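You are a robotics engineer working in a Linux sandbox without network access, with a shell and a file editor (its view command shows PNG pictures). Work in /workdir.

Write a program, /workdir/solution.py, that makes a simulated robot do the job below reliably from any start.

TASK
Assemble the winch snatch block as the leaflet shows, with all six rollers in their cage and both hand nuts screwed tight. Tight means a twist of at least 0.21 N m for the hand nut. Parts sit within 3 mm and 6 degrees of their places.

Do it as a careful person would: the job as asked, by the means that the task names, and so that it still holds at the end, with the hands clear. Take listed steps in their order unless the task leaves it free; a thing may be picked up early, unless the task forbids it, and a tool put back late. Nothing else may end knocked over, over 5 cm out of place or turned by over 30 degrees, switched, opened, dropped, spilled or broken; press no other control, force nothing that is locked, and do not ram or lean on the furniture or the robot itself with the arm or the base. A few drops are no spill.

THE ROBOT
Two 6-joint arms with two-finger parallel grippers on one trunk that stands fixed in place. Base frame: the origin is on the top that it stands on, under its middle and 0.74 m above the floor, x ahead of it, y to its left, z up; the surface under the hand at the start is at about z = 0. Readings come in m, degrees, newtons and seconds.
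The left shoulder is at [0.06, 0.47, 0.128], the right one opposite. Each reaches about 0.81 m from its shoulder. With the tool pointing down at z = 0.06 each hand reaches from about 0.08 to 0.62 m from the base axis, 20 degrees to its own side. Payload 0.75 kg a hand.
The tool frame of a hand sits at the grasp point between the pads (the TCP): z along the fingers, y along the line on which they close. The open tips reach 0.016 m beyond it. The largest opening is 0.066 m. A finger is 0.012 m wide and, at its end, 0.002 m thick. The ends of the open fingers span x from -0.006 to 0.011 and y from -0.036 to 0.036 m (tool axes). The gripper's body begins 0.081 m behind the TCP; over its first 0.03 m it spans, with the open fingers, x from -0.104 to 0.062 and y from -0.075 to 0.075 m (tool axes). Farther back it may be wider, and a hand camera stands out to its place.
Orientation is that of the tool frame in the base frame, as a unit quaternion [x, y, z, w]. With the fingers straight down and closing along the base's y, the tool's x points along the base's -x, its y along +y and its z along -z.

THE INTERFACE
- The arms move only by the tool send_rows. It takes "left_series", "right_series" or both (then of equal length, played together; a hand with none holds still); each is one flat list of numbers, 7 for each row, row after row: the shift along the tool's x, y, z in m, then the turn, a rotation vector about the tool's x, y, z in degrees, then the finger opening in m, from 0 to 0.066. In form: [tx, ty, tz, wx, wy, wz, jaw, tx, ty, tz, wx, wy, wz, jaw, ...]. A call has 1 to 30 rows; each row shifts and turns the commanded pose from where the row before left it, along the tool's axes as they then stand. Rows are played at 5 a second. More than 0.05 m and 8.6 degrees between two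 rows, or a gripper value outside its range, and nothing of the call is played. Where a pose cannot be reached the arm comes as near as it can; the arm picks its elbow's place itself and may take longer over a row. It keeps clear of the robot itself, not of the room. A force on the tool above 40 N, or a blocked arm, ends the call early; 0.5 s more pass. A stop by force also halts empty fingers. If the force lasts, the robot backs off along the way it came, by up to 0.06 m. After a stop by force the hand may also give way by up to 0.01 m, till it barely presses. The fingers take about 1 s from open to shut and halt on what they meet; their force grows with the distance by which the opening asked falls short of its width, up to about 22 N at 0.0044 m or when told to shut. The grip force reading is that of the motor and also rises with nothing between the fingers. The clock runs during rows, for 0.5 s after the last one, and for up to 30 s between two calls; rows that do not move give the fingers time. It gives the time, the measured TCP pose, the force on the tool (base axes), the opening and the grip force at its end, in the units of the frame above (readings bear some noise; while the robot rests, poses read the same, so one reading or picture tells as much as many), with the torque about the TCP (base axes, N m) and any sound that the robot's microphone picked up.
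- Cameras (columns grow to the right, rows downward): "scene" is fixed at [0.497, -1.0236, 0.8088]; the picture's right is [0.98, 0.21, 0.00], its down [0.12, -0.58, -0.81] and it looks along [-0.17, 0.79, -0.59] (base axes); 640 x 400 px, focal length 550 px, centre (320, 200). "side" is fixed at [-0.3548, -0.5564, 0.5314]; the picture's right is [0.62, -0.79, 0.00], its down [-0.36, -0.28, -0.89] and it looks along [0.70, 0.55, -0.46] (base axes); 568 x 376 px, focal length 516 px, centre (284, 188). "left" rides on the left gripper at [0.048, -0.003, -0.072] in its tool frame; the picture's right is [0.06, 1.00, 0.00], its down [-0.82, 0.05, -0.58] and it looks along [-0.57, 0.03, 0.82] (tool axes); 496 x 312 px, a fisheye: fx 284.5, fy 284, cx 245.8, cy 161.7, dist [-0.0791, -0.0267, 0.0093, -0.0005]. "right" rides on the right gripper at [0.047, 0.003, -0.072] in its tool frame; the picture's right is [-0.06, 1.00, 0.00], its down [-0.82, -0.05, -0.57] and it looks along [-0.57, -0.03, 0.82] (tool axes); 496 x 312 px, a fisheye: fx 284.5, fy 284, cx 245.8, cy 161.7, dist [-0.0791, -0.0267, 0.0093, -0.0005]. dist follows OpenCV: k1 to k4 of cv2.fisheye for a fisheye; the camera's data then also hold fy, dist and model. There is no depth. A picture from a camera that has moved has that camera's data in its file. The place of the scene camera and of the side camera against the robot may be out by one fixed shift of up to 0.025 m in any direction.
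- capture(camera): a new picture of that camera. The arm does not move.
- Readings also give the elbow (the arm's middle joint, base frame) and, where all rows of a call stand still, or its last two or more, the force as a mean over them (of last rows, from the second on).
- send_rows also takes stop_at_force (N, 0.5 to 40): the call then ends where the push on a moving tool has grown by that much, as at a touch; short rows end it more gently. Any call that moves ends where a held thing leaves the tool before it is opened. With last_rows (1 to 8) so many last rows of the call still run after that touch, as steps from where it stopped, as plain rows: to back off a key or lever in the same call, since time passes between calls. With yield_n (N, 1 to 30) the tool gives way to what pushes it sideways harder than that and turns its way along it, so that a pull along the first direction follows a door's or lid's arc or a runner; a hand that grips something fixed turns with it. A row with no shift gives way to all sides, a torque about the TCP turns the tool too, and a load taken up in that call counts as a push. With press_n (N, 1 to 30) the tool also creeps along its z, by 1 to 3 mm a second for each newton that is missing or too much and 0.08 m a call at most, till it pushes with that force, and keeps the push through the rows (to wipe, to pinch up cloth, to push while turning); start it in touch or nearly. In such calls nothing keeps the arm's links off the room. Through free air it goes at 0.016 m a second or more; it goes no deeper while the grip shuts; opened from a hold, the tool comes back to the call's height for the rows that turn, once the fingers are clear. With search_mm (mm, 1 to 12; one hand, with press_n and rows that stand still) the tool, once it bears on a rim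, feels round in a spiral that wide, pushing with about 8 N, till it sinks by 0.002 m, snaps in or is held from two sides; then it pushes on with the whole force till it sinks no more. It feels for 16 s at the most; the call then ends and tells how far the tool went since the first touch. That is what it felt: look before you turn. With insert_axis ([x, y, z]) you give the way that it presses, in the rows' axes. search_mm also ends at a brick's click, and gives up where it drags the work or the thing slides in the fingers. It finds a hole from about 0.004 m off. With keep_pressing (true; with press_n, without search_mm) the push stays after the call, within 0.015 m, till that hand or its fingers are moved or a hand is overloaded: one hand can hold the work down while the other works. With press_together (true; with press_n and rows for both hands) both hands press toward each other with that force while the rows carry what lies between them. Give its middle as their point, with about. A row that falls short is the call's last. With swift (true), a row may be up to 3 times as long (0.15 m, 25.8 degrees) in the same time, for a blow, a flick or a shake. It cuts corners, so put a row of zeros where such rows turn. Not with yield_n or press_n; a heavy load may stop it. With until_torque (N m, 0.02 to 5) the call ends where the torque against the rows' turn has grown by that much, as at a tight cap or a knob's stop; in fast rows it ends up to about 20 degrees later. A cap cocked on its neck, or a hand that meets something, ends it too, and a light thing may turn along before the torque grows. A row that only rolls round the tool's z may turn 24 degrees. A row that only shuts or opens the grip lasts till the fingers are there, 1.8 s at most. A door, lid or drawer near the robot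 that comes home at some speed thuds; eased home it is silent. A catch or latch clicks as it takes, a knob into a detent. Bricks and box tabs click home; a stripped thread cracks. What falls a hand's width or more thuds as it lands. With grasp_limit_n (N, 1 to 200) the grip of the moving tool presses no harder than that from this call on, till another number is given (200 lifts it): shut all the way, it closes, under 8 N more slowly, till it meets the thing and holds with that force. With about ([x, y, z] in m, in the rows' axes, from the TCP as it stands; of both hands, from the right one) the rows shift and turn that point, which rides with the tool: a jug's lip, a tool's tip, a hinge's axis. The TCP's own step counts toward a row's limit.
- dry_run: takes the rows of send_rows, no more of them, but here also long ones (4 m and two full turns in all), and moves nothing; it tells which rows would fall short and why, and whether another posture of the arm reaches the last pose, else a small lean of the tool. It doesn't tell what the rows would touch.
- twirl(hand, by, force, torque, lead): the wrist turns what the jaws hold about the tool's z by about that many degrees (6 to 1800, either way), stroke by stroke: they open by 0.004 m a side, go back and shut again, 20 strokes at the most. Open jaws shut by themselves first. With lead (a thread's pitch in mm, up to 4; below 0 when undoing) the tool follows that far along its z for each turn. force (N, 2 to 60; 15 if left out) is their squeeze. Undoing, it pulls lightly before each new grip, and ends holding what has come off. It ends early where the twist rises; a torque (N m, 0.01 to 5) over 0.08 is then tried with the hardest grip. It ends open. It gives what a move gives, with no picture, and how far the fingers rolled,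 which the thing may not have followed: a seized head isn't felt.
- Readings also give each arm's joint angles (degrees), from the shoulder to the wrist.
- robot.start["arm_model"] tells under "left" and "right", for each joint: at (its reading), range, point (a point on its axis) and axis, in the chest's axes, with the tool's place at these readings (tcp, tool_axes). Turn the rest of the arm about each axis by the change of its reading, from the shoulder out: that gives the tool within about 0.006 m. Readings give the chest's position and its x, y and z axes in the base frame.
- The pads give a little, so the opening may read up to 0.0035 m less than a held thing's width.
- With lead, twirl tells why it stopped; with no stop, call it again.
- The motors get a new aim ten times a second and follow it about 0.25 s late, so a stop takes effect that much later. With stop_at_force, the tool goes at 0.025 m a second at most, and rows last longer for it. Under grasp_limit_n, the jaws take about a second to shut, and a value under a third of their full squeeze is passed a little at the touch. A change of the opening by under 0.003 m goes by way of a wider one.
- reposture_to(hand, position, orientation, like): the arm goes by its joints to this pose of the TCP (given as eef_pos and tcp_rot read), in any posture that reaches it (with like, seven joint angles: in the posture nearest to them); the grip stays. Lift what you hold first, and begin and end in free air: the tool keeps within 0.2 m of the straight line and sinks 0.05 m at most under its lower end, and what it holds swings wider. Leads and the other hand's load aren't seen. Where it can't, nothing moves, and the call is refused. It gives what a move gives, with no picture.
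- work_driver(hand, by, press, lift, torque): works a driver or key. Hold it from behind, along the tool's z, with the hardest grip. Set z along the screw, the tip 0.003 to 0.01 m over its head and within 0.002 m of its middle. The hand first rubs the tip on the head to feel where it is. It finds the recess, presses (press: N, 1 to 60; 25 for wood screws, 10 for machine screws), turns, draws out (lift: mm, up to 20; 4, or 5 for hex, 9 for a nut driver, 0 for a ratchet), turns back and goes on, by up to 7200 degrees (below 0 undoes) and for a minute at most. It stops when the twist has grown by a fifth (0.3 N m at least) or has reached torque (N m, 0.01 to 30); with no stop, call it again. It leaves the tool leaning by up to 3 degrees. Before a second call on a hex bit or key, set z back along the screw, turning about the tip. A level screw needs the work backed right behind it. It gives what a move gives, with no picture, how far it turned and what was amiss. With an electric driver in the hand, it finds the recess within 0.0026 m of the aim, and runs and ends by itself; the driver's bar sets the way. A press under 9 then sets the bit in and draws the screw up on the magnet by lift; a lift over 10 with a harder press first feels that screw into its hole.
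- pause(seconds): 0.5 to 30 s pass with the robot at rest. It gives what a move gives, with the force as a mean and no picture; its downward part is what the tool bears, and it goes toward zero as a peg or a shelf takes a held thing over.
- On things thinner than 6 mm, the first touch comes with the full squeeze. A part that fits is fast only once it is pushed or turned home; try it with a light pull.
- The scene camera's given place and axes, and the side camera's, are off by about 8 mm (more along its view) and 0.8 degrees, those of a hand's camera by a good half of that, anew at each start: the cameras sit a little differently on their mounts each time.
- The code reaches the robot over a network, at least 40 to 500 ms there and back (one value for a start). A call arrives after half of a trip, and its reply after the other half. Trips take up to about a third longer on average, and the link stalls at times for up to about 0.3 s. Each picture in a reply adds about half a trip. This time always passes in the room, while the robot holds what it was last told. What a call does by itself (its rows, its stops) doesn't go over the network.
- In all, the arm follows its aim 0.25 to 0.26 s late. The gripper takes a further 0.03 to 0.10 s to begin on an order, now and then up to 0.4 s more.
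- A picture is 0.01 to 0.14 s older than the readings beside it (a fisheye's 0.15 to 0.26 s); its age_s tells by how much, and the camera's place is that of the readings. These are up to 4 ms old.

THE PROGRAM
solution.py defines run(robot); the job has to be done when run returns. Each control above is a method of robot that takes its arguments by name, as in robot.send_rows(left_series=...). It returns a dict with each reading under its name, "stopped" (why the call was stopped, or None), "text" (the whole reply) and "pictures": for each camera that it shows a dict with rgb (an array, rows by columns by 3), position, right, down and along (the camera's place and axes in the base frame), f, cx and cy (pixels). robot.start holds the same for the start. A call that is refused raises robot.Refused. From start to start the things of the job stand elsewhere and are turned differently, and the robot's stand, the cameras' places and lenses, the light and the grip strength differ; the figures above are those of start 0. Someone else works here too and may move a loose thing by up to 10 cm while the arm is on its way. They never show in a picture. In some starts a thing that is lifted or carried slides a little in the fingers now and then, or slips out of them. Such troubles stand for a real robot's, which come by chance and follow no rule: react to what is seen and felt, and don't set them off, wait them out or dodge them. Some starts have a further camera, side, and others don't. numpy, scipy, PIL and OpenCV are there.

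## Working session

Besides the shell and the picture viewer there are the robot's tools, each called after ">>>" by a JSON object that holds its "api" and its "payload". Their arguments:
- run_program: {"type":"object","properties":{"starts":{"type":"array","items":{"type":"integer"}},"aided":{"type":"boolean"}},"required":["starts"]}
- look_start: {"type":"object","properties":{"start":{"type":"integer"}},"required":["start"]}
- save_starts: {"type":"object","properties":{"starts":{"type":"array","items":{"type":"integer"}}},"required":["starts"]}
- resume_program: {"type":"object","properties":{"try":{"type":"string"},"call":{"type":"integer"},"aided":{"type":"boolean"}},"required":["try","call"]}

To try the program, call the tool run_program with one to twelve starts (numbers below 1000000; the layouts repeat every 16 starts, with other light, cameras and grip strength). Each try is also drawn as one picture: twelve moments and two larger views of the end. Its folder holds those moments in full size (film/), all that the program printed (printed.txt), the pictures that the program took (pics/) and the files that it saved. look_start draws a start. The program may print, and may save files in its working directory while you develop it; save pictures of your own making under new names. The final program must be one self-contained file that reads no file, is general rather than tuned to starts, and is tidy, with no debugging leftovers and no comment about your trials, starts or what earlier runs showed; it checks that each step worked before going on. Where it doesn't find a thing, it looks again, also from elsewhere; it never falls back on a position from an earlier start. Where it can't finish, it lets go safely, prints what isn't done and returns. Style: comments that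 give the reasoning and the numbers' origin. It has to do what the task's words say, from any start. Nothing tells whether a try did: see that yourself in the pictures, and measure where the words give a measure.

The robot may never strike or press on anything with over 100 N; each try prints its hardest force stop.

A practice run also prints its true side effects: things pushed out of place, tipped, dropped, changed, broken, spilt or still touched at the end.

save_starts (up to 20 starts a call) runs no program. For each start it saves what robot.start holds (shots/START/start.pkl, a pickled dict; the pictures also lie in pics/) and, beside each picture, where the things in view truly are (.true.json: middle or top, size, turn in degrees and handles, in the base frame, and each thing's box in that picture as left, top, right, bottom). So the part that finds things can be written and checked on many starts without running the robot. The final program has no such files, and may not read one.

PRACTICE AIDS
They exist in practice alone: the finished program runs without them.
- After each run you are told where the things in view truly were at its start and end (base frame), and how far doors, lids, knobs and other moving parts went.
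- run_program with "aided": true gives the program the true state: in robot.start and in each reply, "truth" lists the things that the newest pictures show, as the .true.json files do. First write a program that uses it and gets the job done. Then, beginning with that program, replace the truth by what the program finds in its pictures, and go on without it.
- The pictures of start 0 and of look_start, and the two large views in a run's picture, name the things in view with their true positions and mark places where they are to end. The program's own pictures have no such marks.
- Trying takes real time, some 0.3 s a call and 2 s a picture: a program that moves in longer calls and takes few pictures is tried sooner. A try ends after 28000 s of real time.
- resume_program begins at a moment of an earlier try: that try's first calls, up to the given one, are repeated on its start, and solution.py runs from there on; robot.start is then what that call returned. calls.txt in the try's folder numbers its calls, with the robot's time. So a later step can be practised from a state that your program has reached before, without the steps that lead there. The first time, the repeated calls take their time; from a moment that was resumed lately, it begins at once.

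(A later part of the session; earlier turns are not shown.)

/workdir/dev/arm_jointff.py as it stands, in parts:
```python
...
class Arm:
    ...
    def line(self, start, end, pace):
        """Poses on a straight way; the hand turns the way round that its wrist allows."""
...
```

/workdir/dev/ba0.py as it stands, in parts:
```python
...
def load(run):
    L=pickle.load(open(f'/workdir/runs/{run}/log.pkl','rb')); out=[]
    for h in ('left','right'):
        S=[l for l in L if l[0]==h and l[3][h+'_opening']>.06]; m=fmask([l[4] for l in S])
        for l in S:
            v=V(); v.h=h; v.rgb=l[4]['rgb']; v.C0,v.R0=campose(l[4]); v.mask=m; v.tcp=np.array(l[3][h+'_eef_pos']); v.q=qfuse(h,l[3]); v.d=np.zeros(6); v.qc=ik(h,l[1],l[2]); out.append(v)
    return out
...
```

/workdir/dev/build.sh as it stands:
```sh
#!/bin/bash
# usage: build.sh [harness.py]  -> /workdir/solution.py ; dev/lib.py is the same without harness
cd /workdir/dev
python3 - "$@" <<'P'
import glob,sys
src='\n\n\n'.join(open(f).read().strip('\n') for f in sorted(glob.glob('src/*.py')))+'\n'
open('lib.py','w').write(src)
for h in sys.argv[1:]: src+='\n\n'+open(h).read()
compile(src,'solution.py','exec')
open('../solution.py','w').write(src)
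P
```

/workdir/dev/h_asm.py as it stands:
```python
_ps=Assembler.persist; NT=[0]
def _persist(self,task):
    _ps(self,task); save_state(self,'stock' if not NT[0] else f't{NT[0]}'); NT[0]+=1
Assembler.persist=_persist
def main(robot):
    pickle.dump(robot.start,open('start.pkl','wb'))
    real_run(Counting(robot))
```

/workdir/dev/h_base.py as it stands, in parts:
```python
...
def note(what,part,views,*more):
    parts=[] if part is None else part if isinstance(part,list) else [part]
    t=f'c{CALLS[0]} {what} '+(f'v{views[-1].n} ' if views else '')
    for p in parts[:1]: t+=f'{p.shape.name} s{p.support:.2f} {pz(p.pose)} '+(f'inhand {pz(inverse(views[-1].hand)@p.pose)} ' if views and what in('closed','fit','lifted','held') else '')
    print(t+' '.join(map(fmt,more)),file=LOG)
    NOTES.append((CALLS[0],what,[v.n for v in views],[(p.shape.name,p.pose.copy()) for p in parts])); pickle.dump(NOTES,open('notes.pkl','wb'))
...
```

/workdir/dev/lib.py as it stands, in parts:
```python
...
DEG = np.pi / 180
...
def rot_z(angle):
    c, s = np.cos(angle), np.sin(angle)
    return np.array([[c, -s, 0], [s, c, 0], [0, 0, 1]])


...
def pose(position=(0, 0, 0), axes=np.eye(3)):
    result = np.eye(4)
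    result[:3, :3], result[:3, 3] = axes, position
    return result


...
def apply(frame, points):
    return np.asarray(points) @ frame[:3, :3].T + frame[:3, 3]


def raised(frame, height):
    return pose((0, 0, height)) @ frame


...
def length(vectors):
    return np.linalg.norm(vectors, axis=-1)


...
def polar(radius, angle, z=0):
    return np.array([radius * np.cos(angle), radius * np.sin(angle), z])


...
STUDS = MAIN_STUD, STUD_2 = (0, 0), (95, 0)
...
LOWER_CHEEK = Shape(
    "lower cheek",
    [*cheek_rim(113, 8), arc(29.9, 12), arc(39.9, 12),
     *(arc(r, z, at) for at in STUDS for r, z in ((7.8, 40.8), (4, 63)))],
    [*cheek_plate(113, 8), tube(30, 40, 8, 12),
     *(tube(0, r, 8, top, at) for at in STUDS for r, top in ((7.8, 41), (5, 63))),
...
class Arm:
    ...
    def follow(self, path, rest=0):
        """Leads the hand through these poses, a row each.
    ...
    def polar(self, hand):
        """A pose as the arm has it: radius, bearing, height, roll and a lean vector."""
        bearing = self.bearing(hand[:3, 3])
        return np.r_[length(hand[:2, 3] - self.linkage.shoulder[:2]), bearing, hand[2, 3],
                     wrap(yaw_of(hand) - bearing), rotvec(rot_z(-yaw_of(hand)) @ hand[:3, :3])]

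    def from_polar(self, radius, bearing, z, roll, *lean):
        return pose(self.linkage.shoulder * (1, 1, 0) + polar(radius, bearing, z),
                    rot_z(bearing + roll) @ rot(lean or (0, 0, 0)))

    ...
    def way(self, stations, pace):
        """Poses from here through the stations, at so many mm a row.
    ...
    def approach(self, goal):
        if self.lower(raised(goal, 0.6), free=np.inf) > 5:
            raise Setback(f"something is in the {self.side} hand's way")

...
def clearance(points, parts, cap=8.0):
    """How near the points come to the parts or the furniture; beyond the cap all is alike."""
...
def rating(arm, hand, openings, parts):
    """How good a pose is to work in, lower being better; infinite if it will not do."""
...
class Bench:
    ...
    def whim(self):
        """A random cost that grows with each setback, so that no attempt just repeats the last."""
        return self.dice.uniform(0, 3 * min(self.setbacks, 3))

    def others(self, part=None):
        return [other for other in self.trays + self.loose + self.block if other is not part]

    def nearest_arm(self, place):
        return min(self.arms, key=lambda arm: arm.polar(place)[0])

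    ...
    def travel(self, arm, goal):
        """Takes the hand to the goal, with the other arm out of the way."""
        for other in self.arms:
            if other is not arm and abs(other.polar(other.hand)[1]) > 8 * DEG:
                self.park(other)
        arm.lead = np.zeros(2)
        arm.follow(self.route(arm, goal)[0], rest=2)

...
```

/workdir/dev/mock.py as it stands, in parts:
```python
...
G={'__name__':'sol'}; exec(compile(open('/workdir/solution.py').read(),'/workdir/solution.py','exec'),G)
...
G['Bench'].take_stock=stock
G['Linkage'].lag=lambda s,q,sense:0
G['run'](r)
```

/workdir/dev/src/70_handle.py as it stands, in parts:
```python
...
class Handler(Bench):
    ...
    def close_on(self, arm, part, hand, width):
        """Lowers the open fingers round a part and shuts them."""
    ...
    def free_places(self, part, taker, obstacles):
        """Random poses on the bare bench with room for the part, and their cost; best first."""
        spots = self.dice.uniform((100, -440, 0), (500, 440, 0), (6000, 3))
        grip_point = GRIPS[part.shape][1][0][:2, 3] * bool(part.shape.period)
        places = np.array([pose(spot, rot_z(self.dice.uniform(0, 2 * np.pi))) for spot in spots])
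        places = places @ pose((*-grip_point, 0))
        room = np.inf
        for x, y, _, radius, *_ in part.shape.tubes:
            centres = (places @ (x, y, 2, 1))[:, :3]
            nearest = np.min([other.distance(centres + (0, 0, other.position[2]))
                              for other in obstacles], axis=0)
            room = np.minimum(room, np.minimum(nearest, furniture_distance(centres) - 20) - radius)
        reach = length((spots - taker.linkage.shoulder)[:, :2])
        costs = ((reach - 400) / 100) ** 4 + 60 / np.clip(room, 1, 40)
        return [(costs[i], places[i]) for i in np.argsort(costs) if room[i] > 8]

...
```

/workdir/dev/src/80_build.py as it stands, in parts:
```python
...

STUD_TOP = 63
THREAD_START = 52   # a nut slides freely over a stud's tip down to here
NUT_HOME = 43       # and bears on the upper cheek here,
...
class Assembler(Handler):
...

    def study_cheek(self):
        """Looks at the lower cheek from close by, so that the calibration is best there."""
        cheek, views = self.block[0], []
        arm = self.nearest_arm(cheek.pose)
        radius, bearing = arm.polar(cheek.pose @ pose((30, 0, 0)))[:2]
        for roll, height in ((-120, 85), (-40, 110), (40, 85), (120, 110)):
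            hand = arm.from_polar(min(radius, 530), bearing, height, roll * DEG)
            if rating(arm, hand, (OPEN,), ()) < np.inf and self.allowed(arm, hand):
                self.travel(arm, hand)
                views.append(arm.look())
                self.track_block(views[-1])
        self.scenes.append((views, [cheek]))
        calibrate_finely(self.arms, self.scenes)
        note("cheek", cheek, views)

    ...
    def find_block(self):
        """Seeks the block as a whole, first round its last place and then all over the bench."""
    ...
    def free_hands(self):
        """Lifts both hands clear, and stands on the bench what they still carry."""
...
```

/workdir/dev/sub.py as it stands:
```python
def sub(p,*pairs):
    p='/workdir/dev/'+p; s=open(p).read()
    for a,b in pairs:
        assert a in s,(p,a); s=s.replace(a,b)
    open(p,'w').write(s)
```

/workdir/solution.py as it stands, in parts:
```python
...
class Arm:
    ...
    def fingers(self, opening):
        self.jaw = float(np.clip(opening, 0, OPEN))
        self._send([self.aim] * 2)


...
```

```bash
cd /workdir; cat > /tmp/e.py <<'E'
from sub import sub
sub('src/70_handle.py',("""        costs = ((reach - 400) / 100) ** 4 + 60 / np.clip(room, 1, 40)
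""","""        costs = (((reach - 400) / 100) ** 4 + 60 / np.clip(room, 1, 40)
                 + length(spots - part.position) / 300)
"""))
sub('src/80_build.py',("""    def study_cheek(self):
        \"\"\"Looks at the lower cheek from close by, so that the calibration is best there.\"\"\"
""","""    def draw_near(self):
        \"\"\"Slides the lower cheek in if a stud is too far out for an upright hand to work over it.

        At 1.1 kg the cheek is beyond an arm's payload, so it is not lifted.
        \"\"\"
        cheek = self.block[0]
        for _ in range(3):
            studs = [cheek.pose @ pose((*stud, 0)) for stud in STUDS]
            reaches = [self.nearest_arm(stud).polar(stud)[0] for stud in studs]
            far, options = int(np.argmax(reaches)), []
            if reaches[far] < EASY_REACH + 15:
                return
            for arm, roll in itertools.product(self.arms, (-90 * DEG, 90 * DEG)):
                radius, bearing = arm.polar(studs[far])[:2]
                hand, pull = arm.from_polar(radius, bearing, 24, roll), polar(EASY_REACH - radius, bearing)
                # The cheek swivels in the grip, such that the other stud stays about in line.
                along = studs[1][:3, 3] - studs[0][:3, 3] + (pull if far else -pull)
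                drawn = (pose(studs[far][:3, 3] + pull, rot_z(np.arctan2(along[1], along[0])))
                         @ pose((-STUDS[far][0], 0, 0)))
                room = clearance(apply(drawn, LOWER_CHEEK.edges[:, :3]), self.others(cheek), 30)
                cost = rating(arm, raised(hand, -30), (), ()) + (length(pull) - room) / 5 + self.whim()
                options.append((cost, arm, hand, pull))
            _, arm, hand, pull = min(options, key=first)
            note("draw", cheek, [], arm.side, pull, reaches)
            arm.jaw = 40
            self.travel(arm, raised(hand, 65))
            arm.approach(raised(hand, 42))
            cheek.support = 0   # from here on its place is unknown
            self.close_on(arm, cheek, hand, 16)
            # The arm gives by some 8 mm before the cheek slides.
            arm.follow(arm.way([pose(pull * (1 + 8 / length(pull))) @ arm.plan], 4))
            self.free_hands()
            self.find_block()

    def study_cheek(self):
        \"\"\"Looks at the lower cheek from close by, so that the calibration is best there.\"\"\"
        self.draw_near()
"""),("STUD_TOP = 63\n","EASY_REACH = 530    # from a shoulder; an upright hand can rise to 150 mm there\nSTUD_TOP = 63\n"),
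("cost = rating(arm, raised(hand, -30), (), ()) + (length(pull) - room) / 5 + self.whim()","cost = (length(pull) - room) / 5 + 50 * (not arm.linkage.reaches(hand)) + self.whim()"))
sub('mock.py',("G['Linkage'].lag=","""def fb(b):
    G['carry'](b.block,G['pose']((-25,35,0))@b.block[0].pose); b.block[0].support=.7
G['Assembler'].find_block=fb
_co=G['Handler'].close_on
def co(b,arm,part,hand,width): W[0]=width-1; _co(b,arm,part,hand,width)
G['Handler'].close_on=co
G['Linkage'].lag="""))
E
./py /tmp/e.py; dev/build.sh h_base.py h_asm.py; for s in 12; do (time timeout 250 python3 dev/mock.py 016_start0 $s) 2>&1 | head -1|cut -c1-200; grep -E "SETB|draw|Error" /tmp/mock/log.txt; done
```

```text
The snatch block is assembled, and both hand nuts are tight.
c0 draw lower cheek s0.70 [400.8 90.4 0.0][0.0 0.0 -100.0] left [-24.6 35.9 0.0] [510.1 568.6]
```

```bash
cd /workdir; cat > /tmp/e.py <<'E'
from sub import sub
sub('src/80_build.py',("""            self.free_hands()
            self.find_block()

    def study""","""            arm.fingers(40)
            self.free_hands()
            self.find_block()

    def study"""))
E
./py /tmp/e.py; dev/build.sh h_base.py h_asm.py; python3 -m py_compile solution.py && echo ok
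```

```text
ok
```

>>> {"api": "run_program", "payload": {"starts": [1,2,14,16,20,21,7,24,25,27,28,29], "aided": true}}

```text
start 1: the program ran to its end; ended at 1501 s after 1291 calls; force stops 0; side effects: none; picture: runs/021_start1/film.png
truly, at the start (base frame, m): lower cheek middle [0.242, 0.11, 0.031], turned 14.0 degrees; thrust washer middle [0.333, -0.133, 0.014], turned -90.0 degrees; thrust washer middle [0.333, -0.211, 0.014], turned -90.0 degrees; inner race middle [0.625, -0.188, 0.011], turned 90.0 degrees; rope sheave middle [0.3, 0.401, 0.015], turned -91.0 degrees; roller cage middle [0.445, 0.144, 0.01], turned -150.0 degrees; steel roller middle [0.493, -0.127, 0.014], turned -105.0 degrees; steel roller middle [0.404, -0.247, 0.014], turned 69.0 degrees; steel roller middle [0.179, -0.279, 0.01], turned 33.0 degrees; steel roller middle [0.456, -0.004, 0.01], turned -126.0 degrees; steel roller middle [0.303, -0.057, 0.01], turned -43.0 degrees; steel roller middle [0.187, -0.369, 0.01], turned 76.0 degrees; spacer bush middle [0.628, -0.258, 0.015], turned 166.0 degrees; anchor eye middle [0.469, -0.206, 0.012], turned -90.0 degrees; upper cheek middle [0.434, 0.357, 0.024], turned -91.0 degrees; hand nut middle [0.442, 0.048, 0.009], turned 16.0 degrees
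truly, at the end (base frame, m): lower cheek middle [0.241, 0.112, 0.031], turned 15.0 degrees; thrust washer middle [0.203, 0.102, 0.036], turned -60.0 degrees; thrust washer middle [0.204, 0.102, 0.01], turned -31.0 degrees; inner race middle [0.204, 0.101, 0.023], turned -131.0 degrees; rope sheave middle [0.203, 0.101, 0.023], turned -135.0 degrees; roller cage middle [0.204, 0.102, 0.022], turned -165.0 degrees; spacer bush middle [0.295, 0.125, 0.023], turned -103.0 degrees; anchor eye middle [0.331, 0.133, 0.015], turned 13.0 degrees; upper cheek middle [0.233, 0.109, 0.05], turned 15.0 degrees; hand nut middle [0.295, 0.126, 0.054], turned 21.0 degrees; hand nut middle [0.203, 0.102, 0.052], turned 58.0 degrees; sheave tray middle [0.372, 0.355, 0.006], turned -91.0 degrees; roller tray middle [0.375, -0.205, 0.006], turned -90.0 degrees; snatch block leaflet middle [0.63, 0.08, 0.133], turned -90.0 degrees; orange t-shirt middle [0.331, 0.574, 0.036], its own corners (two of the hem, then the upper outer ends) [[0.253, 0.62, 0.006], [0.422, 0.627, 0.007], [0.383, 0.587, 0.006], [0.305, 0.568, 0.005]], the middle of its top edge [0.419, 0.539, 0.017], 18% lying open
Stopped, as the left arm cannot reach a place. Not done: tighten the hand nut.
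The hands could not be withdrawn, as the left arm cannot reach a place.

start 2: the program ran to its end; ended at 2177 s after 1330 calls; force stops 0; side effects: none; picture: runs/021_start2/film.png
truly, at the start (base frame, m): lower cheek middle [0.301, 0.083, 0.031], turned -100.0 degrees; thrust washer middle [0.333, -0.133, 0.014], turned -90.0 degrees; thrust washer middle [0.333, -0.211, 0.014], turned -90.0 degrees; inner race middle [0.43, -0.034, 0.011], turned 90.0 degrees; rope sheave middle [0.291, 0.385, 0.015], turned -89.0 degrees; roller cage middle [0.451, 0.102, 0.01], turned 83.0 degrees; steel roller middle [0.574, -0.237, 0.01], turned -124.0 degrees; steel roller middle [0.485, -0.301, 0.014], turned -4.0 degrees; steel roller middle [0.197, -0.131, 0.01], turned 97.0 degrees; steel roller middle [0.181, 0.055, 0.01], turned 176.0 degrees; steel roller middle [0.228, -0.157, 0.01], turned -6.0 degrees; steel roller middle [0.326, -0.379, 0.01], turned 169.0 degrees; spacer bush middle [0.418, 0.177, 0.015], turned 161.0 degrees; anchor eye middle [0.469, -0.206, 0.012], turned -90.0 degrees; upper cheek middle [0.504, 0.371, 0.024], turned -1.0 degrees; hand nut middle [0.176, -0.276, 0.009], turned -124.0 degrees
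truly, at the end (base frame, m): lower cheek middle [0.3, 0.084, 0.031], turned -100.0 degrees; thrust washer middle [0.307, 0.121, 0.036], turned -84.0 degrees; thrust washer middle [0.306, 0.121, 0.01], turned -9.0 degrees; inner race middle [0.306, 0.122, 0.023], turned 98.0 degrees; rope sheave middle [0.306, 0.122, 0.023], turned -129.0 degrees; roller cage middle [0.306, 0.122, 0.022], turned 81.0 degrees; steel roller middle [0.308, 0.144, 0.023], turned -105.0 degrees; steel roller middle [0.322, 0.108, 0.024], turned 30.0 degrees; steel roller middle [0.326, 0.13, 0.023], turned -178.0 degrees; steel roller middle [0.288, 0.135, 0.023], turned -147.0 degrees; steel roller middle [0.285, 0.114, 0.024], turned -172.0 degrees; steel roller middle [0.303, 0.099, 0.024], turned -134.0 degrees; spacer bush middle [0.29, 0.028, 0.023], turned 155.0 degrees; anchor eye middle [0.285, -0.007, 0.015], turned -99.0 degrees; upper cheek middle [0.301, 0.092, 0.05], turned -100.0 degrees; hand nut middle [0.29, 0.028, 0.052], turned -138.0 degrees
The snatch block is assembled, and both hand nuts are tight.

start 14: the program ran to its end; ended at 1868 s after 1439 calls; force stops 0; side effects: none; picture: runs/021_start14/film.png
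truly, at the start (base frame, m): lower cheek middle [0.318, 0.13, 0.031], turned 176.0 degrees; thrust washer middle [0.333, -0.133, 0.014], turned -90.0 degrees; thrust washer middle [0.333, -0.211, 0.014], turned -90.0 degrees; inner race middle [0.315, -0.067, 0.011], turned 173.0 degrees; rope sheave middle [0.302, 0.415, 0.015], turned -91.0 degrees; roller cage middle [0.266, 0.312, 0.014], turned -11.0 degrees; steel roller middle [0.315, -0.404, 0.01], turned -71.0 degrees; steel roller middle [0.098, -0.144, 0.01], turned 161.0 degrees; steel roller middle [0.188, -0.097, 0.01], turned -8.0 degrees; steel roller middle [0.217, -0.006, 0.01], turned -15.0 degrees; steel roller middle [0.465, -0.063, 0.006], turned -176.0 degrees; steel roller middle [0.444, -0.158, 0.014], turned -81.0 degrees; spacer bush middle [0.403, -0.199, 0.019], turned -87.0 degrees; anchor eye middle [0.463, -0.258, 0.012], turned 93.0 degrees; upper cheek middle [0.436, 0.371, 0.024], turned -91.0 degrees; hand nut middle [0.421, -0.419, 0.009], turned -164.0 degrees
truly, at the end (base frame, m): lower cheek middle [0.318, 0.131, 0.031], turned 176.0 degrees; thrust washer middle [0.357, 0.128, 0.036], turned -80.0 degrees; thrust washer middle [0.357, 0.128, 0.01], turned -34.0 degrees; inner race middle [0.357, 0.128, 0.023], turned -178.0 degrees; rope sheave middle [0.357, 0.128, 0.023], turned -140.0 degrees; roller cage middle [0.357, 0.127, 0.022], turned -64.0 degrees; steel roller middle [0.367, 0.108, 0.023], turned 104.0 degrees; steel roller middle [0.335, 0.129, 0.024], turned -130.0 degrees; steel roller middle [0.369, 0.147, 0.023], turned -46.0 degrees; steel roller middle [0.379, 0.126, 0.023], turned 44.0 degrees; steel roller middle [0.345, 0.11, 0.023], turned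 45.0 degrees; steel roller middle [0.347, 0.148, 0.024], turned -10.0 degrees; spacer bush middle [0.263, 0.135, 0.023], turned -38.0 degrees; anchor eye middle [0.227, 0.137, 0.015], turned 177.0 degrees; upper cheek middle [0.327, 0.13, 0.05], turned 176.0 degrees; hand nut middle [0.262, 0.134, 0.052], turned -87.0 degrees
The snatch block is assembled, and both hand nuts are tight.

start 16: the program ran to its end; ended at 2148 s after 1657 calls; force stops 0; side effects: none; picture: runs/021_start16/film.png
truly, at the start (base frame, m): lower cheek middle [0.198, 0.082, 0.031], turned -149.0 degrees; thrust washer middle [0.333, -0.133, 0.014], turned -90.0 degrees; thrust washer middle [0.333, -0.211, 0.014], turned -90.0 degrees; inner race middle [0.492, -0.219, 0.015], turned 173.0 degrees; rope sheave middle [0.303, 0.397, 0.015], turned -90.0 degrees; roller cage middle [0.421, 0.131, 0.01], turned 149.0 degrees; steel roller middle [0.456, -0.124, 0.014], turned -21.0 degrees; steel roller middle [0.321, -0.062, 0.01], turned -143.0 degrees; steel roller middle [0.322, -0.307, 0.014], turned 67.0 degrees; steel roller middle [0.196, -0.268, 0.01], turned -83.0 degrees; steel roller middle [0.222, -0.065, 0.01], turned -144.0 degrees; steel roller middle [0.299, -0.36, 0.01], turned -139.0 degrees; spacer bush middle [0.134, -0.269, 0.015], turned -171.0 degrees; anchor eye middle [0.12, -0.16, 0.008], turned -143.0 degrees; upper cheek middle [0.437, 0.354, 0.024], turned -90.0 degrees; hand nut middle [0.57, -0.202, 0.009], turned 167.0 degrees
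truly, at the end (base frame, m): lower cheek middle [0.198, 0.082, 0.031], turned -149.0 degrees; thrust washer middle [0.232, 0.102, 0.01], turned -90.0 degrees; thrust washer middle [0.232, 0.102, 0.036], turned -15.0 degrees; inner race middle [0.231, 0.101, 0.023], turned -111.0 degrees; rope sheave middle [0.231, 0.101, 0.023], turned -134.0 degrees; roller cage middle [0.231, 0.101, 0.022], turned -150.0 degrees; steel roller middle [0.231, 0.078, 0.023], turned 27.0 degrees; steel roller middle [0.251, 0.09, 0.023], turned -110.0 degrees; steel roller middle [0.25, 0.112, 0.023], turned 141.0 degrees; steel roller middle [0.231, 0.123, 0.023], turned -82.0 degrees; steel roller middle [0.212, 0.112, 0.024], turned -113.0 degrees; steel roller middle [0.211, 0.09, 0.024], turned -94.0 degrees; spacer bush middle [0.15, 0.053, 0.023], turned -179.0 degrees; anchor eye middle [0.119, 0.035, 0.015], turned -149.0 degrees; upper cheek middle [0.207, 0.087, 0.05], turned -149.0 degrees; hand nut middle [0.15, 0.053, 0.052], turned 37.0 degrees
The snatch block is assembled, and both hand nuts are tight.

start 20: the program ran to its end; ended at 613 s after 455 calls; force stops 0; side effects: block roller5 is still touched; picture: runs/021_start20/film.png
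truly, at the start (base frame, m): lower cheek middle [0.32, 0.095, 0.031], turned -90.0 degrees; thrust washer middle [0.333, -0.133, 0.014], turned -90.0 degrees; thrust washer middle [0.333, -0.211, 0.014], turned -90.0 degrees; inner race middle [0.426, -0.371, 0.011], turned 40.0 degrees; rope sheave middle [0.296, 0.358, 0.015], turned 7.0 degrees; roller cage middle [0.179, 0.214, 0.01], turned -107.0 degrees; steel roller middle [0.487, -0.049, 0.01], turned -133.0 degrees; steel roller middle [0.489, -0.292, 0.014], turned 54.0 degrees; steel roller middle [0.35, -0.339, 0.01], turned 103.0 degrees; steel roller middle [0.174, -0.244, 0.01], turned 168.0 degrees; steel roller middle [0.227, 0.07, 0.01], turned -167.0 degrees; steel roller middle [0.133, -0.22, 0.01], turned 92.0 degrees; spacer bush middle [0.414, 0.106, 0.015], turned 75.0 degrees; anchor eye middle [0.324, -0.05, 0.008], turned -179.0 degrees; upper cheek middle [0.485, 0.395, 0.024], turned -20.0 degrees; hand nut middle [0.491, 0.023, 0.009], turned 81.0 degrees
truly, at the end (base frame, m): lower cheek middle [0.32, 0.095, 0.031], turned -90.0 degrees; thrust washer middle [0.333, -0.133, 0.014], turned -90.0 degrees; thrust washer middle [0.32, 0.133, 0.01], turned -45.0 degrees; inner race middle [0.32, 0.134, 0.023], turned 117.0 degrees; rope sheave middle [0.32, 0.133, 0.023], turned -22.0 degrees; roller cage middle [0.32, 0.133, 0.022], turned -90.0 degrees; steel roller middle [0.32, 0.112, 0.024], turned 14.0 degrees; steel roller middle [0.489, -0.292, 0.014], turned 54.0 degrees; steel roller middle [0.35, -0.339, 0.01], turned 103.0 degrees; steel roller middle [0.174, -0.244, 0.01], turned 168.0 degrees; steel roller middle [0.227, 0.07, 0.01], turned -167.0 degrees; steel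 roller middle [0.131, -0.213, 0.112], turned 92.0 degrees; spacer bush middle [0.414, 0.106, 0.015], turned 75.0 degrees; anchor eye middle [0.324, -0.05, 0.008], turned -179.0 degrees; upper cheek middle [0.485, 0.395, 0.024], turned -20.0 degrees; hand nut middle [0.491, 0.023, 0.009], turned 81.0 degrees
Stopped, as the left arm cannot reach a place. Not done: put in the roller, put in the roller, put in the roller, put in the roller, put in the roller, put in the washer, put in the bush, put in the eye, centre the eye, put in the upper cheek, put in the hand nut, tighten the hand nut, put in the hand nut, tighten the hand nut.
The hands could not be withdrawn, as the left arm cannot reach a place.

start 21: the program ran to its end; ended at 1930 s after 1442 calls; force stops 0; side effects: none; picture: runs/021_start21/film.png
truly, at the start (base frame, m): lower cheek middle [0.252, 0.107, 0.031], turned -165.0 degrees; thrust washer middle [0.333, -0.133, 0.014], turned -90.0 degrees; thrust washer middle [0.333, -0.211, 0.014], turned -90.0 degrees; inner race middle [0.403, -0.382, 0.011], turned -133.0 degrees; rope sheave middle [0.298, 0.394, 0.015], turned -91.0 degrees; roller cage middle [0.451, 0.033, 0.01], turned 173.0 degrees; steel roller middle [0.46, -0.044, 0.01], turned 143.0 degrees; steel roller middle [0.109, -0.356, 0.01], turned -140.0 degrees; steel roller middle [0.314, -0.359, 0.01], turned -49.0 degrees; steel roller middle [0.198, -0.036, 0.01], turned 145.0 degrees; steel roller middle [0.456, -0.288, 0.014], turned 134.0 degrees; steel roller middle [0.392, -0.119, 0.014], turned 136.0 degrees; spacer bush middle [0.585, -0.204, 0.015], turned -29.0 degrees; anchor eye middle [0.471, -0.164, 0.012], turned -98.0 degrees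; upper cheek middle [0.432, 0.349, 0.024], turned -91.0 degrees; hand nut middle [0.217, -0.212, 0.009], turned -66.0 degrees
truly, at the end (base frame, m): lower cheek middle [0.251, 0.108, 0.031], turned -166.0 degrees; thrust washer middle [0.288, 0.117, 0.036], turned -76.0 degrees; thrust washer middle [0.289, 0.117, 0.01], turned -1.0 degrees; inner race middle [0.289, 0.117, 0.023], turned -44.0 degrees; rope sheave middle [0.289, 0.117, 0.023], turned -122.0 degrees; roller cage middle [0.29, 0.117, 0.022], turned -164.0 degrees; steel roller middle [0.268, 0.11, 0.024], turned -167.0 degrees; steel roller middle [0.31, 0.124, 0.023], turned 75.0 degrees; steel roller middle [0.296, 0.139, 0.023], turned 115.0 degrees; steel roller middle [0.306, 0.102, 0.023], turned -120.0 degrees; steel roller middle [0.285, 0.096, 0.023], turned 153.0 degrees; spacer bush middle [0.196, 0.094, 0.023], turned -78.0 degrees; anchor eye middle [0.161, 0.085, 0.015], turned -166.0 degrees; upper cheek middle [0.259, 0.109, 0.05], turned -166.0 degrees; hand nut middle [0.197, 0.094, 0.052], turned -26.0 degrees; hand nut middle [0.289, 0.117, 0.052], turned -118.0 degrees
The snatch block is assembled, and both hand nuts are tight.

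start 7: the program ran to its end; ended at 519 s after 445 calls; force stops 0; side effects: none; picture: runs/021_start7/film.png
truly, at the start (base frame, m): lower cheek middle [0.192, 0.103, 0.031], turned 172.0 degrees; thrust washer middle [0.333, -0.133, 0.014], turned -90.0 degrees; thrust washer middle [0.333, -0.211, 0.014], turned -90.0 degrees; inner race middle [0.434, -0.002, 0.011], turned -168.0 degrees; rope sheave middle [0.305, 0.41, 0.015], turned -90.0 degrees; roller cage middle [0.203, 0.25, 0.01], turned 95.0 degrees; steel roller middle [0.297, -0.377, 0.01], turned -129.0 degrees; steel roller middle [0.48, 0.017, 0.01], turned -28.0 degrees; steel roller middle [0.201, -0.413, 0.01], turned -71.0 degrees; steel roller middle [0.24, -0.381, 0.01], turned -34.0 degrees; steel roller middle [0.26, -0.054, 0.01], turned 176.0 degrees; steel roller middle [0.495, -0.118, 0.014], turned 5.0 degrees; spacer bush middle [0.341, -0.071, 0.015], turned -171.0 degrees; anchor eye middle [0.451, -0.23, 0.012], turned 151.0 degrees; upper cheek middle [0.439, 0.367, 0.024], turned -90.0 degrees; hand nut middle [0.478, -0.357, 0.009], turned 104.0 degrees
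truly, at the end (base frame, m): lower cheek middle [0.192, 0.103, 0.031], turned 172.0 degrees; thrust washer middle [0.231, 0.098, 0.01], turned -98.0 degrees; thrust washer middle [0.333, -0.211, 0.014], turned -90.0 degrees; inner race middle [0.231, 0.097, 0.023], turned -146.0 degrees; rope sheave middle [0.232, 0.096, 0.023], turned -128.0 degrees; roller cage middle [0.232, 0.096, 0.022], turned 53.0 degrees; steel roller middle [0.297, -0.377, 0.01], turned -129.0 degrees; steel roller middle [0.217, 0.079, 0.024], turned -109.0 degrees; steel roller middle [0.24, 0.075, 0.024], turned -134.0 degrees; steel roller middle [0.24, -0.381, 0.01], turned -34.0 degrees; steel roller middle [0.209, 0.1, 0.024], turned -124.0 degrees; steel roller middle [0.495, -0.118, 0.014], turned 5.0 degrees; spacer bush middle [0.341, -0.071, 0.015], turned -171.0 degrees; anchor eye middle [0.451, -0.23, 0.012], turned 151.0 degrees; upper cheek middle [0.439, 0.367, 0.024], turned -90.0 degrees; hand nut middle [0.478, -0.357, 0.009], turned 104.0 degrees
Stopped, as there is no way to grip the roller. Not done: put in the roller, put in the roller, put in the roller, put in the roller, put in the washer, put in the bush, put in the eye, centre the eye, put in the upper cheek, put in the hand nut, tighten the hand nut, put in the hand nut, tighten the hand nut.

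start 24: the program ran to its end; ended at 1942 s after 1346 calls; force stops 0; side effects: none; picture: runs/021_start24/film.png
truly, at the start (base frame, m): lower cheek middle [0.274, 0.104, 0.031], turned -1.0 degrees; thrust washer middle [0.333, -0.133, 0.014], turned -90.0 degrees; thrust washer middle [0.333, -0.211, 0.014], turned -90.0 degrees; inner race middle [0.119, -0.257, 0.011], turned -67.0 degrees; rope sheave middle [0.303, 0.397, 0.015], turned -90.0 degrees; roller cage middle [0.326, 0.276, 0.014], turned 21.0 degrees; steel roller middle [0.197, -0.017, 0.01], turned 93.0 degrees; steel roller middle [0.197, -0.185, 0.01], turned 94.0 degrees; steel roller middle [0.432, -0.101, 0.014], turned -127.0 degrees; steel roller middle [0.072, -0.219, 0.01], turned -2.0 degrees; steel roller middle [0.489, -0.116, 0.014], turned 38.0 degrees; steel roller middle [0.148, -0.119, 0.01], turned 163.0 degrees; spacer bush middle [0.454, 0.034, 0.015], turned 104.0 degrees; anchor eye middle [0.446, -0.256, 0.012], turned 140.0 degrees; upper cheek middle [0.437, 0.354, 0.024], turned -90.0 degrees; hand nut middle [0.323, -0.048, 0.009], turned -124.0 degrees
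truly, at the end (base frame, m): lower cheek middle [0.274, 0.103, 0.031], turned -1.0 degrees; thrust washer middle [0.235, 0.104, 0.036], turned -76.0 degrees; thrust washer middle [0.235, 0.104, 0.01], turned -1.0 degrees; inner race middle [0.235, 0.104, 0.023], turned -64.0 degrees; rope sheave middle [0.235, 0.103, 0.023], turned -136.0 degrees; roller cage middle [0.235, 0.104, 0.022], turned -1.0 degrees; steel roller middle [0.224, 0.123, 0.023], turned 127.0 degrees; steel roller middle [0.224, 0.084, 0.023], turned 101.0 degrees; steel roller middle [0.246, 0.084, 0.023], turned -75.0 degrees; steel roller middle [0.246, 0.123, 0.023], turned -166.0 degrees; steel roller middle [0.213, 0.104, 0.023], turned 67.0 degrees; steel roller middle [0.258, 0.104, 0.024], turned -118.0 degrees; spacer bush middle [0.33, 0.102, 0.023], turned 85.0 degrees; anchor eye middle [0.367, 0.102, 0.015], turned -2.0 degrees; upper cheek middle [0.265, 0.103, 0.05], turned -1.0 degrees; hand nut middle [0.33, 0.103, 0.052], turned -128.0 degrees
The snatch block is assembled, and both hand nuts are tight.

start 25: the program ran to its end; ended at 1647 s after 1317 calls; force stops 0; side effects: none; picture: runs/021_start25/film.png
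truly, at the start (base frame, m): lower cheek middle [0.286, 0.088, 0.031], turned 57.0 degrees; thrust washer middle [0.333, -0.133, 0.014], turned -90.0 degrees; thrust washer middle [0.333, -0.211, 0.014], turned -90.0 degrees; inner race middle [0.389, -0.058, 0.011], turned -87.0 degrees; rope sheave middle [0.303, 0.397, 0.015], turned -90.0 degrees; roller cage middle [0.181, 0.312, 0.01], turned 139.0 degrees; steel roller middle [0.226, -0.214, 0.01], turned 31.0 degrees; steel roller middle [0.483, 0.167, 0.01], turned 19.0 degrees; steel roller middle [0.203, -0.073, 0.01], turned -64.0 degrees; steel roller middle [0.426, 0.024, 0.01], turned 102.0 degrees; steel roller middle [0.385, -0.186, 0.014], turned -33.0 degrees; steel roller middle [0.35, -0.286, 0.014], turned -42.0 degrees; spacer bush middle [0.457, -0.033, 0.015], turned -10.0 degrees; anchor eye middle [0.46, -0.198, 0.012], turned 92.0 degrees; upper cheek middle [0.485, 0.406, 0.024], turned 173.0 degrees; hand nut middle [0.152, -0.065, 0.009], turned 25.0 degrees
truly, at the end (base frame, m): lower cheek middle [0.285, 0.089, 0.031], turned 57.0 degrees; thrust washer middle [0.264, 0.056, 0.01], turned -63.0 degrees; thrust washer middle [0.265, 0.057, 0.036], turned -110.0 degrees; inner race middle [0.264, 0.056, 0.023], turned -52.0 degrees; rope sheave middle [0.263, 0.056, 0.023], turned -136.0 degrees; roller cage middle [0.263, 0.056, 0.022], turned 117.0 degrees; steel roller middle [0.285, 0.054, 0.024], turned -154.0 degrees; steel roller middle [0.253, 0.076, 0.024], turned 33.0 degrees; steel roller middle [0.25, 0.037, 0.023], turned -80.0 degrees; steel roller middle [0.273, 0.037, 0.023], turned 20.0 degrees; steel roller middle [0.24, 0.057, 0.023], turned -84.0 degrees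; steel roller middle [0.275, 0.074, 0.024], turned -12.0 degrees; spacer bush middle [0.316, 0.136, 0.023], turned -30.0 degrees; anchor eye middle [0.334, 0.166, 0.015], turned 59.0 degrees; upper cheek middle [0.281, 0.081, 0.05], turned 57.0 degrees; hand nut middle [0.264, 0.057, 0.052], turned 16.0 degrees
The snatch block is assembled, and both hand nuts are tight.

start 27: the program ran to its end; ended at 1898 s after 1501 calls; force stops 0; side effects: none; picture: runs/021_start27/film.png
truly, at the start (base frame, m): lower cheek middle [0.383, 0.1, 0.031], turned 90.0 degrees; thrust washer middle [0.333, -0.133, 0.014], turned -90.0 degrees; thrust washer middle [0.333, -0.211, 0.014], turned -90.0 degrees; inner race middle [0.445, -0.287, 0.015], turned 46.0 degrees; rope sheave middle [0.176, 0.239, 0.011], turned 103.0 degrees; roller cage middle [0.189, 0.063, 0.01], turned -88.0 degrees; steel roller middle [0.226, -0.273, 0.01], turned 52.0 degrees; steel roller middle [0.463, -0.124, 0.014], turned -94.0 degrees; steel roller middle [0.323, -0.038, 0.01], turned -165.0 degrees; steel roller middle [0.438, -0.029, 0.01], turned -43.0 degrees; steel roller middle [0.233, -0.351, 0.01], turned 90.0 degrees; steel roller middle [0.459, -0.182, 0.014], turned 25.0 degrees; spacer bush middle [0.532, -0.261, 0.015], turned -108.0 degrees; anchor eye middle [0.134, -0.038, 0.008], turned -150.0 degrees; upper cheek middle [0.428, 0.364, 0.024], turned -88.0 degrees; hand nut middle [0.342, -0.398, 0.009], turned 52.0 degrees
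truly, at the end (base frame, m): lower cheek middle [0.383, 0.1, 0.031], turned 90.0 degrees; thrust washer middle [0.383, 0.061, 0.036], turned -89.0 degrees; thrust washer middle [0.383, 0.061, 0.01], turned 15.0 degrees; inner race middle [0.383, 0.061, 0.023], turned 93.0 degrees; rope sheave middle [0.383, 0.061, 0.023], turned 105.0 degrees; roller cage middle [0.383, 0.061, 0.022], turned -29.0 degrees; steel roller middle [0.403, 0.072, 0.024], turned -93.0 degrees; steel roller middle [0.363, 0.072, 0.024], turned 18.0 degrees; steel roller middle [0.364, 0.049, 0.023], turned 143.0 degrees; steel roller middle [0.382, 0.083, 0.024], turned 111.0 degrees; steel roller middle [0.402, 0.05, 0.023], turned -163.0 degrees; steel roller middle [0.384, 0.039, 0.023], turned 53.0 degrees; spacer bush middle [0.383, 0.155, 0.023], turned -44.0 degrees; anchor eye middle [0.384, 0.191, 0.018], turned 89.0 degrees; upper cheek middle [0.383, 0.091, 0.05], turned 89.0 degrees; hand nut middle [0.383, 0.156, 0.052], turned 137.0 degrees
The snatch block is assembled, and both hand nuts are tight.

start 28: the program ran to its end; ended at 1728 s after 1426 calls; force stops 0; side effects: none; picture: runs/021_start28/film.png
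truly, at the start (base frame, m): lower cheek middle [0.394, 0.052, 0.031], turned -100.0 degrees; thrust washer middle [0.333, -0.133, 0.014], turned -90.0 degrees; thrust washer middle [0.333, -0.211, 0.014], turned -90.0 degrees; inner race middle [0.458, -0.191, 0.015], turned -101.0 degrees; rope sheave middle [0.303, 0.397, 0.015], turned -90.0 degrees; roller cage middle [0.197, 0.154, 0.01], turned -126.0 degrees; steel roller middle [0.503, 0.128, 0.01], turned 70.0 degrees; steel roller middle [0.27, -0.095, 0.014], turned 170.0 degrees; steel roller middle [0.502, -0.03, 0.01], turned 131.0 degrees; steel roller middle [0.175, -0.292, 0.01], turned 84.0 degrees; steel roller middle [0.48, -0.361, 0.01], turned -75.0 degrees; steel roller middle [0.462, -0.312, 0.014], turned 28.0 degrees; spacer bush middle [0.196, -0.15, 0.015], turned 115.0 degrees; anchor eye middle [0.568, -0.258, 0.008], turned -84.0 degrees; upper cheek middle [0.437, 0.354, 0.024], turned -90.0 degrees; hand nut middle [0.399, -0.238, 0.013], turned -139.0 degrees
truly, at the end (base frame, m): lower cheek middle [0.376, 0.088, 0.031], turned -110.0 degrees; thrust washer middle [0.389, 0.125, 0.036], turned -80.0 degrees; thrust washer middle [0.389, 0.125, 0.01], turned -50.0 degrees; inner race middle [0.39, 0.125, 0.023], turned -34.0 degrees; rope sheave middle [0.39, 0.124, 0.023], turned -125.0 degrees; roller cage middle [0.389, 0.124, 0.022], turned -110.0 degrees; spacer bush middle [0.356, 0.036, 0.023], turned 100.0 degrees; anchor eye middle [0.344, 0.003, 0.015], turned -110.0 degrees; upper cheek middle [0.379, 0.097, 0.05], turned -111.0 degrees; hand nut middle [0.356, 0.036, 0.052], turned -56.0 degrees; hand nut middle [0.389, 0.125, 0.052], turned -66.0 degrees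; orange t-shirt middle [0.331, 0.574, 0.036], its own corners (two of the hem, then the upper outer ends) [[0.253, 0.62, 0.006], [0.422, 0.627, 0.007], [0.383, 0.587, 0.006], [0.305, 0.568, 0.005]], the middle of its top edge [0.42, 0.539, 0.017], 18% lying open; sheave tray middle [0.375, 0.352, 0.006], turned -90.0 degrees; t-shirt basket middle [0.33, 0.662, 0.03], turned 180.0 degrees; green t-shirt middle [0.32, 0.729, 0.041], its own corners (two of the hem, then the upper outer ends) [[0.422, 0.729, 0.006], [0.29, 0.746, 0.006], [0.295, 0.673, 0.005], [0.356, 0.748, 0.024]], the middle of its top edge [0.395, 0.722, 0.023], 16% lying open; roller tray middle [0.375, -0.205, 0.006], turned -90.0 degrees
The snatch block is assembled, and both hand nuts are tight.

start 29: the program ran to its end; ended at 3641 s after 2426 calls; force stops 0; side effects: none; picture: runs/021_start29/film.png
truly, at the start (base frame, m): lower cheek middle [0.357, 0.1, 0.031], turned 3.0 degrees; thrust washer middle [0.333, -0.133, 0.014], turned -90.0 degrees; thrust washer middle [0.333, -0.211, 0.014], turned -90.0 degrees; inner race middle [0.18, -0.318, 0.011], turned 56.0 degrees; rope sheave middle [0.182, 0.173, 0.011], turned 6.0 degrees; roller cage middle [0.299, 0.434, 0.014], turned -51.0 degrees; steel roller middle [0.338, -0.054, 0.01], turned -80.0 degrees; steel roller middle [0.223, -0.148, 0.01], turned -55.0 degrees; steel roller middle [0.194, 0.062, 0.01], turned -57.0 degrees; steel roller middle [0.423, 0.009, 0.01], turned -140.0 degrees; steel roller middle [0.191, -0.116, 0.01], turned -45.0 degrees; steel roller middle [0.257, -0.073, 0.01], turned -142.0 degrees; spacer bush middle [0.528, -0.186, 0.015], turned 16.0 degrees; anchor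 eye middle [0.469, -0.206, 0.012], turned -90.0 degrees; upper cheek middle [0.413, 0.277, 0.024], turned 10.0 degrees; hand nut middle [0.304, -0.348, 0.009], turned -65.0 degrees
truly, at the end (base frame, m): lower cheek middle [0.354, 0.107, 0.031], turned -1.0 degrees; thrust washer middle [0.316, 0.107, 0.014], turned -59.0 degrees; thrust washer middle [0.315, 0.107, 0.01], turned -44.0 degrees; inner race middle [0.315, 0.107, 0.027], turned 6.0 degrees; rope sheave middle [0.315, 0.106, 0.023], turned 20.0 degrees; roller cage middle [0.315, 0.106, 0.026], turned -121.0 degrees; steel roller middle [0.338, 0.106, 0.028], turned -21.0 degrees; steel roller middle [0.304, 0.126, 0.028], turned -67.0 degrees; steel roller middle [0.326, 0.125, 0.028], turned -98.0 degrees; steel roller middle [0.302, 0.088, 0.028], turned 102.0 degrees; steel roller middle [0.292, 0.107, 0.028], turned 0.0 degrees; steel roller middle [0.327, 0.087, 0.028], turned -20.0 degrees; spacer bush middle [0.528, -0.186, 0.015], turned 16.0 degrees; anchor eye middle [0.466, -0.204, 0.012], turned -91.0 degrees; upper cheek middle [0.413, 0.277, 0.024], turned 10.0 degrees; hand nut middle [0.304, -0.348, 0.009], turned -65.0 degrees
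Stopped, as no washer is to be seen. Not done: put in the washer, put in the bush, put in the eye, centre the eye, put in the upper cheek, put in the hand nut, tighten the hand nut, put in the hand nut, tighten the hand nut.
```

```bash
cd /workdir; for d in runs/021_*; do echo "== $d"; grep -E "SETB|!!|Trace" $d/log.txt | cut -c1-150 | awk '{k=$0; sub(/^c[0-9]+ /,"",k); if(k==p){n++} else {if(n)print "   (x"n" more)"; n=0; print}; p=k} END{if(n)print "   (x"n" more)"}' | head -24; done
```

```text
== runs/021_start1
c1291 !! send_rows None | clock: 1501.3 / left hand out of reach, approached as far as the arm can: row 5 (row 5: joint 6 at its end (1 is at the shou
c1291 SETBACK the left arm stopped: pose out of reach
c1291 SETBACK the left arm cannot reach a place
   (x14 more)
== runs/021_start14
c469 SETBACK the roller has slipped
== runs/021_start16
c345 SETBACK the cage does not go in
   (x1 more)
c863 SETBACK the roller has slipped
== runs/021_start2
c512 SETBACK the roller is not where it was
== runs/021_start20
c439 SETBACK the left arm cannot reach a place
   (x15 more)
== runs/021_start21
c937 SETBACK the block is not where it was
== runs/021_start24
c456 SETBACK the roller has slipped
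   (x1 more)
== runs/021_start25
c481 !! send_rows stopped in row 7 (left hand): the held thing left the tool; the commanded pose is now the measured one | clock: 615.5 / left joints 
c481 SETBACK the left arm stopped: stopped in row 7 (left hand): the held thing left the tool; the commanded pose is now the measured one
c827 SETBACK the upper cheek has slipped
== runs/021_start27
c907 SETBACK the bush does not go in
c1461 !! send_rows stopped in row 2 (left hand): the torque grew by the amount asked; the commanded pose is now the measured one | clock: 1847.9 / lef
c1461 SETBACK the left arm stopped: stopped in row 2 (left hand): the torque grew by the amount asked; the commanded pose is now the measured one
c1476 !! send_rows stopped in row 1 (left hand): the torque grew by the amount asked; the commanded pose is now the measured one | clock: 1867.4 / lef
c1476 SETBACK the left arm stopped: stopped in row 1 (left hand): the torque grew by the amount asked; the commanded pose is now the measured one
== runs/021_start28
== runs/021_start29
c194 SETBACK the washer has not reached its seat
c211 SETBACK the fingers did not close on the washer
c494 SETBACK the inner race does not go in
   (x2 more)
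c1123 SETBACK the roller is not where it was
c1249 SETBACK the roller has slipped
c1400 SETBACK no roller is to be seen
   (x5 more)
c1932 SETBACK no washer is to be seen
   (x7 more)
== runs/021_start7
c440 SETBACK the roller has not reached its seat
c441 SETBACK there is no way to grip the roller
   (x6 more)
```

```bash
cd /workdir; grep -vE "lower|block" runs/021_start1/log.txt | tail -24 | head -10 | cut -c1-260; ./py dev/tr.py 021_start1 1278 1291 | cut -c1-200 | tail -14; echo; ./py dev/tr.py 021_start20 410 425 | cut -c1-200| tail -8; cat dev/tr.py; python3 - <<'E'
import pickle
s=pickle.load(open('/workdir/shots/0/start.pkl','rb'));print(s['arm_model']['left']['range'],s['arm_model']['right']['range'])
E
```

```text
c1233 turning v128 hand nut s0.61 [293.5 127.4 51.0][-0.5 -0.2 103.3] [95.0 1.0 50.6][-0.6 -0.0 89.2]
c1244 turning v129 hand nut s0.52 [293.3 128.6 49.0][-0.5 -0.2 -166.3] [95.0 1.0 48.6][-0.6 -0.0 178.8]
c1255 turning v130 hand nut s0.62 [293.7 129.1 47.9][-0.5 -0.2 -121.7] [95.1 0.9 47.5][-0.6 -0.0 -136.6]
c1268 turning v131 hand nut s0.54 [293.0 129.1 46.8][-0.5 -0.2 -32.1] [95.1 0.9 46.4][-0.6 -0.0 -47.4]
c1279 turning v132 hand nut s0.54 [292.8 129.7 45.5][-0.5 -0.1 11.3] [95.1 0.9 45.1][-0.6 0.0 -3.7]
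c1288 twist 158.65 0.05 29.00
c1289 twist 170.69 0.05 29.00
c1291 !! send_rows None | clock: 1501.3 / left hand out of reach, approached as far as the arm can: row 5 (row 5: joint 6 at its end (1 is at the shoulder); short by 0.004 m and 4.0 degrees) / left joints allow a turn about the tool's z of: [0.0, -350.0]
c1291 SETBACK the left arm stopped: pose out of reach
c1291 SETBACK the left arm cannot reach a place
1278 l lag  0.10 -0.80 -0.27  0.19 | dq  0.10 -0.20 -0.32  0.37 | d  0.6 -2.1  3.0 | F   1  -1  -5
1280 l lag  0.06 -0.96 -0.88  1.16 | dq  0.04  0.15  0.61 -0.96 | d -0.1 -0.4 -4.0 | F   0  -0   4
1281 l lag  0.12  0.66 -0.05  0.91 | dq  0.05  0.26  0.36 -0.70 | d  0.2  0.8 -3.6 | F   0   1   4
1282 l lag  0.27  0.68 -0.07  1.03 | dq -0.20  0.34  0.31 -0.77 | d  0.7 -1.4 -3.9 | F   1   0   4
1283 l lag  0.00  0.89 -0.09  0.84 | dq  0.00  0.14  0.34 -0.47 | d -0.4 -0.0 -2.6 | F   2  -0   4
1284 l lag  0.16  0.81  0.12  0.69 | dq -0.01  0.37  0.17 -0.55 | d  0.5 -0.1 -3.5 | F   1  -1   4
1285 l lag  0.30  0.68  0.27  0.42 | dq  0.01  0.47  0.18 -0.40 | d -0.2  0.2 -4.2 | F   1  -1   4
1286 l lag  0.27  0.88  0.46  0.03 | dq  0.08  0.04  0.14 -0.17 | d -0.2  0.5 -0.9 | F   5  -1  12
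1287 l lag  0.22  0.82  0.31  0.36 | dq  0.05  0.06  0.14 -0.33 | d  0.1  2.5 -1.1 | F   7  -1   6
1288 l lag  0.24  0.81  0.29  0.37 | dq -0.02  0.01  0.03 -0.01 | d  0.2 -0.5 -0.2 | F  10  -1   9
1289 l lag  0.23  0.81  0.27  0.37 | dq  0.01  0.00  0.02  0.00 | d  0.1 -0.5 -0.1 | F  10  -0   7
1290 l lag  0.18  0.86 -0.09  0.45 | dq  0.05 -0.04  0.36 -0.08 | d -1.8  0.8 -1.4 | F   5  -0   3
1291 l lag  0.00  0.00  0.00  0.00 | dq  0.34 -18.27 33.37 -47.21 | d -22.8  1.4  3.5 | F  10   1  -2

413 l lag -0.03 -0.02  0.58 -0.11 | dq  0.01  0.19  0.25 -0.44 | d -0.1  0.0 -2.7 | F   1   0   5
414 l lag -0.03 -0.13  0.71 -0.25 | dq  0.02  0.32  0.14 -0.35 | d  0.0  0.1 -3.2 | F   2  -0   4
415 l lag -0.00 -0.03  0.66 -0.29 | dq -0.02  0.14  0.30 -0.44 | d -0.3 -0.2 -2.5 | F   4   0   5
416 l lag  0.01 -0.04  0.82 -0.37 | dq -0.01  0.25  0.08 -0.41 | d  0.7  0.4 -2.3 | F   1   1   4
417 l lag  0.08  0.01  0.51  0.01 | dq -0.04  0.06  0.35 -0.52 | d -0.2 -0.2 -2.1 | F   2  -0   4
418 l lag -0.02  0.18  0.72 -0.37 | dq  0.01 -0.01  0.02 -0.01 | d -0.1  0.1 -0.0 | F  -4  -0  -1
419 l lag  0.08  3.49  4.36 -7.33 | dq -0.10 -3.31 -3.65  6.95 | d -1.2 -0.4 43.4 | F  -0   0  -6
420 l lag -0.04 -1.34  0.87 -1.32 | dq -0.03 -0.20 -1.34  1.69 | d  0.9 -1.2  8.2 | F   0  -0  -6
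from off import *
def trace(run):
    f=open(glob.glob('/workdir/runs/'+run)[0]+'/trace.pkl','rb'); L=[]
    try:
        while 1: L.append(pickle.load(f))
    except EOFError: return L
if __name__=='__main__':
    L=trace(sys.argv[1]); R=list(map(int,sys.argv[2:]))
    for p,(c,side,a,q,h,F,o,ld) in zip(L,L[1:]):
        if any(x<=c<=y for x,y in zip(R[::2],R[1::2])):
            f=lambda v,k=2:' '.join(f'{x:{k+3}.{k}f}' for x in v)
            print(c,side[0],'lag',f((a-q)[[0,1,2,4]]/DEG),'| dq',f((q-p[3])[[0,1,2,4]]/DEG),'| d',f((h[:3,3]-p[4][:3,3])@rot_z(q[0]),1),'| F',f(F@rot_z(q[0]),0))
[[-175.0, 175.0], [-104.0, 70.0], [0.0, 0.0], [2.0, 178.0], [-175.0, 175.0], [-105.0, 126.0], [-175.0, 175.0]] [[-175.0, 175.0], [-104.0, 70.0], [0.0, 0.0], [2.0, 178.0], [-175.0, 175.0], [-105.0, 126.0], [-175.0, 175.0]]
```

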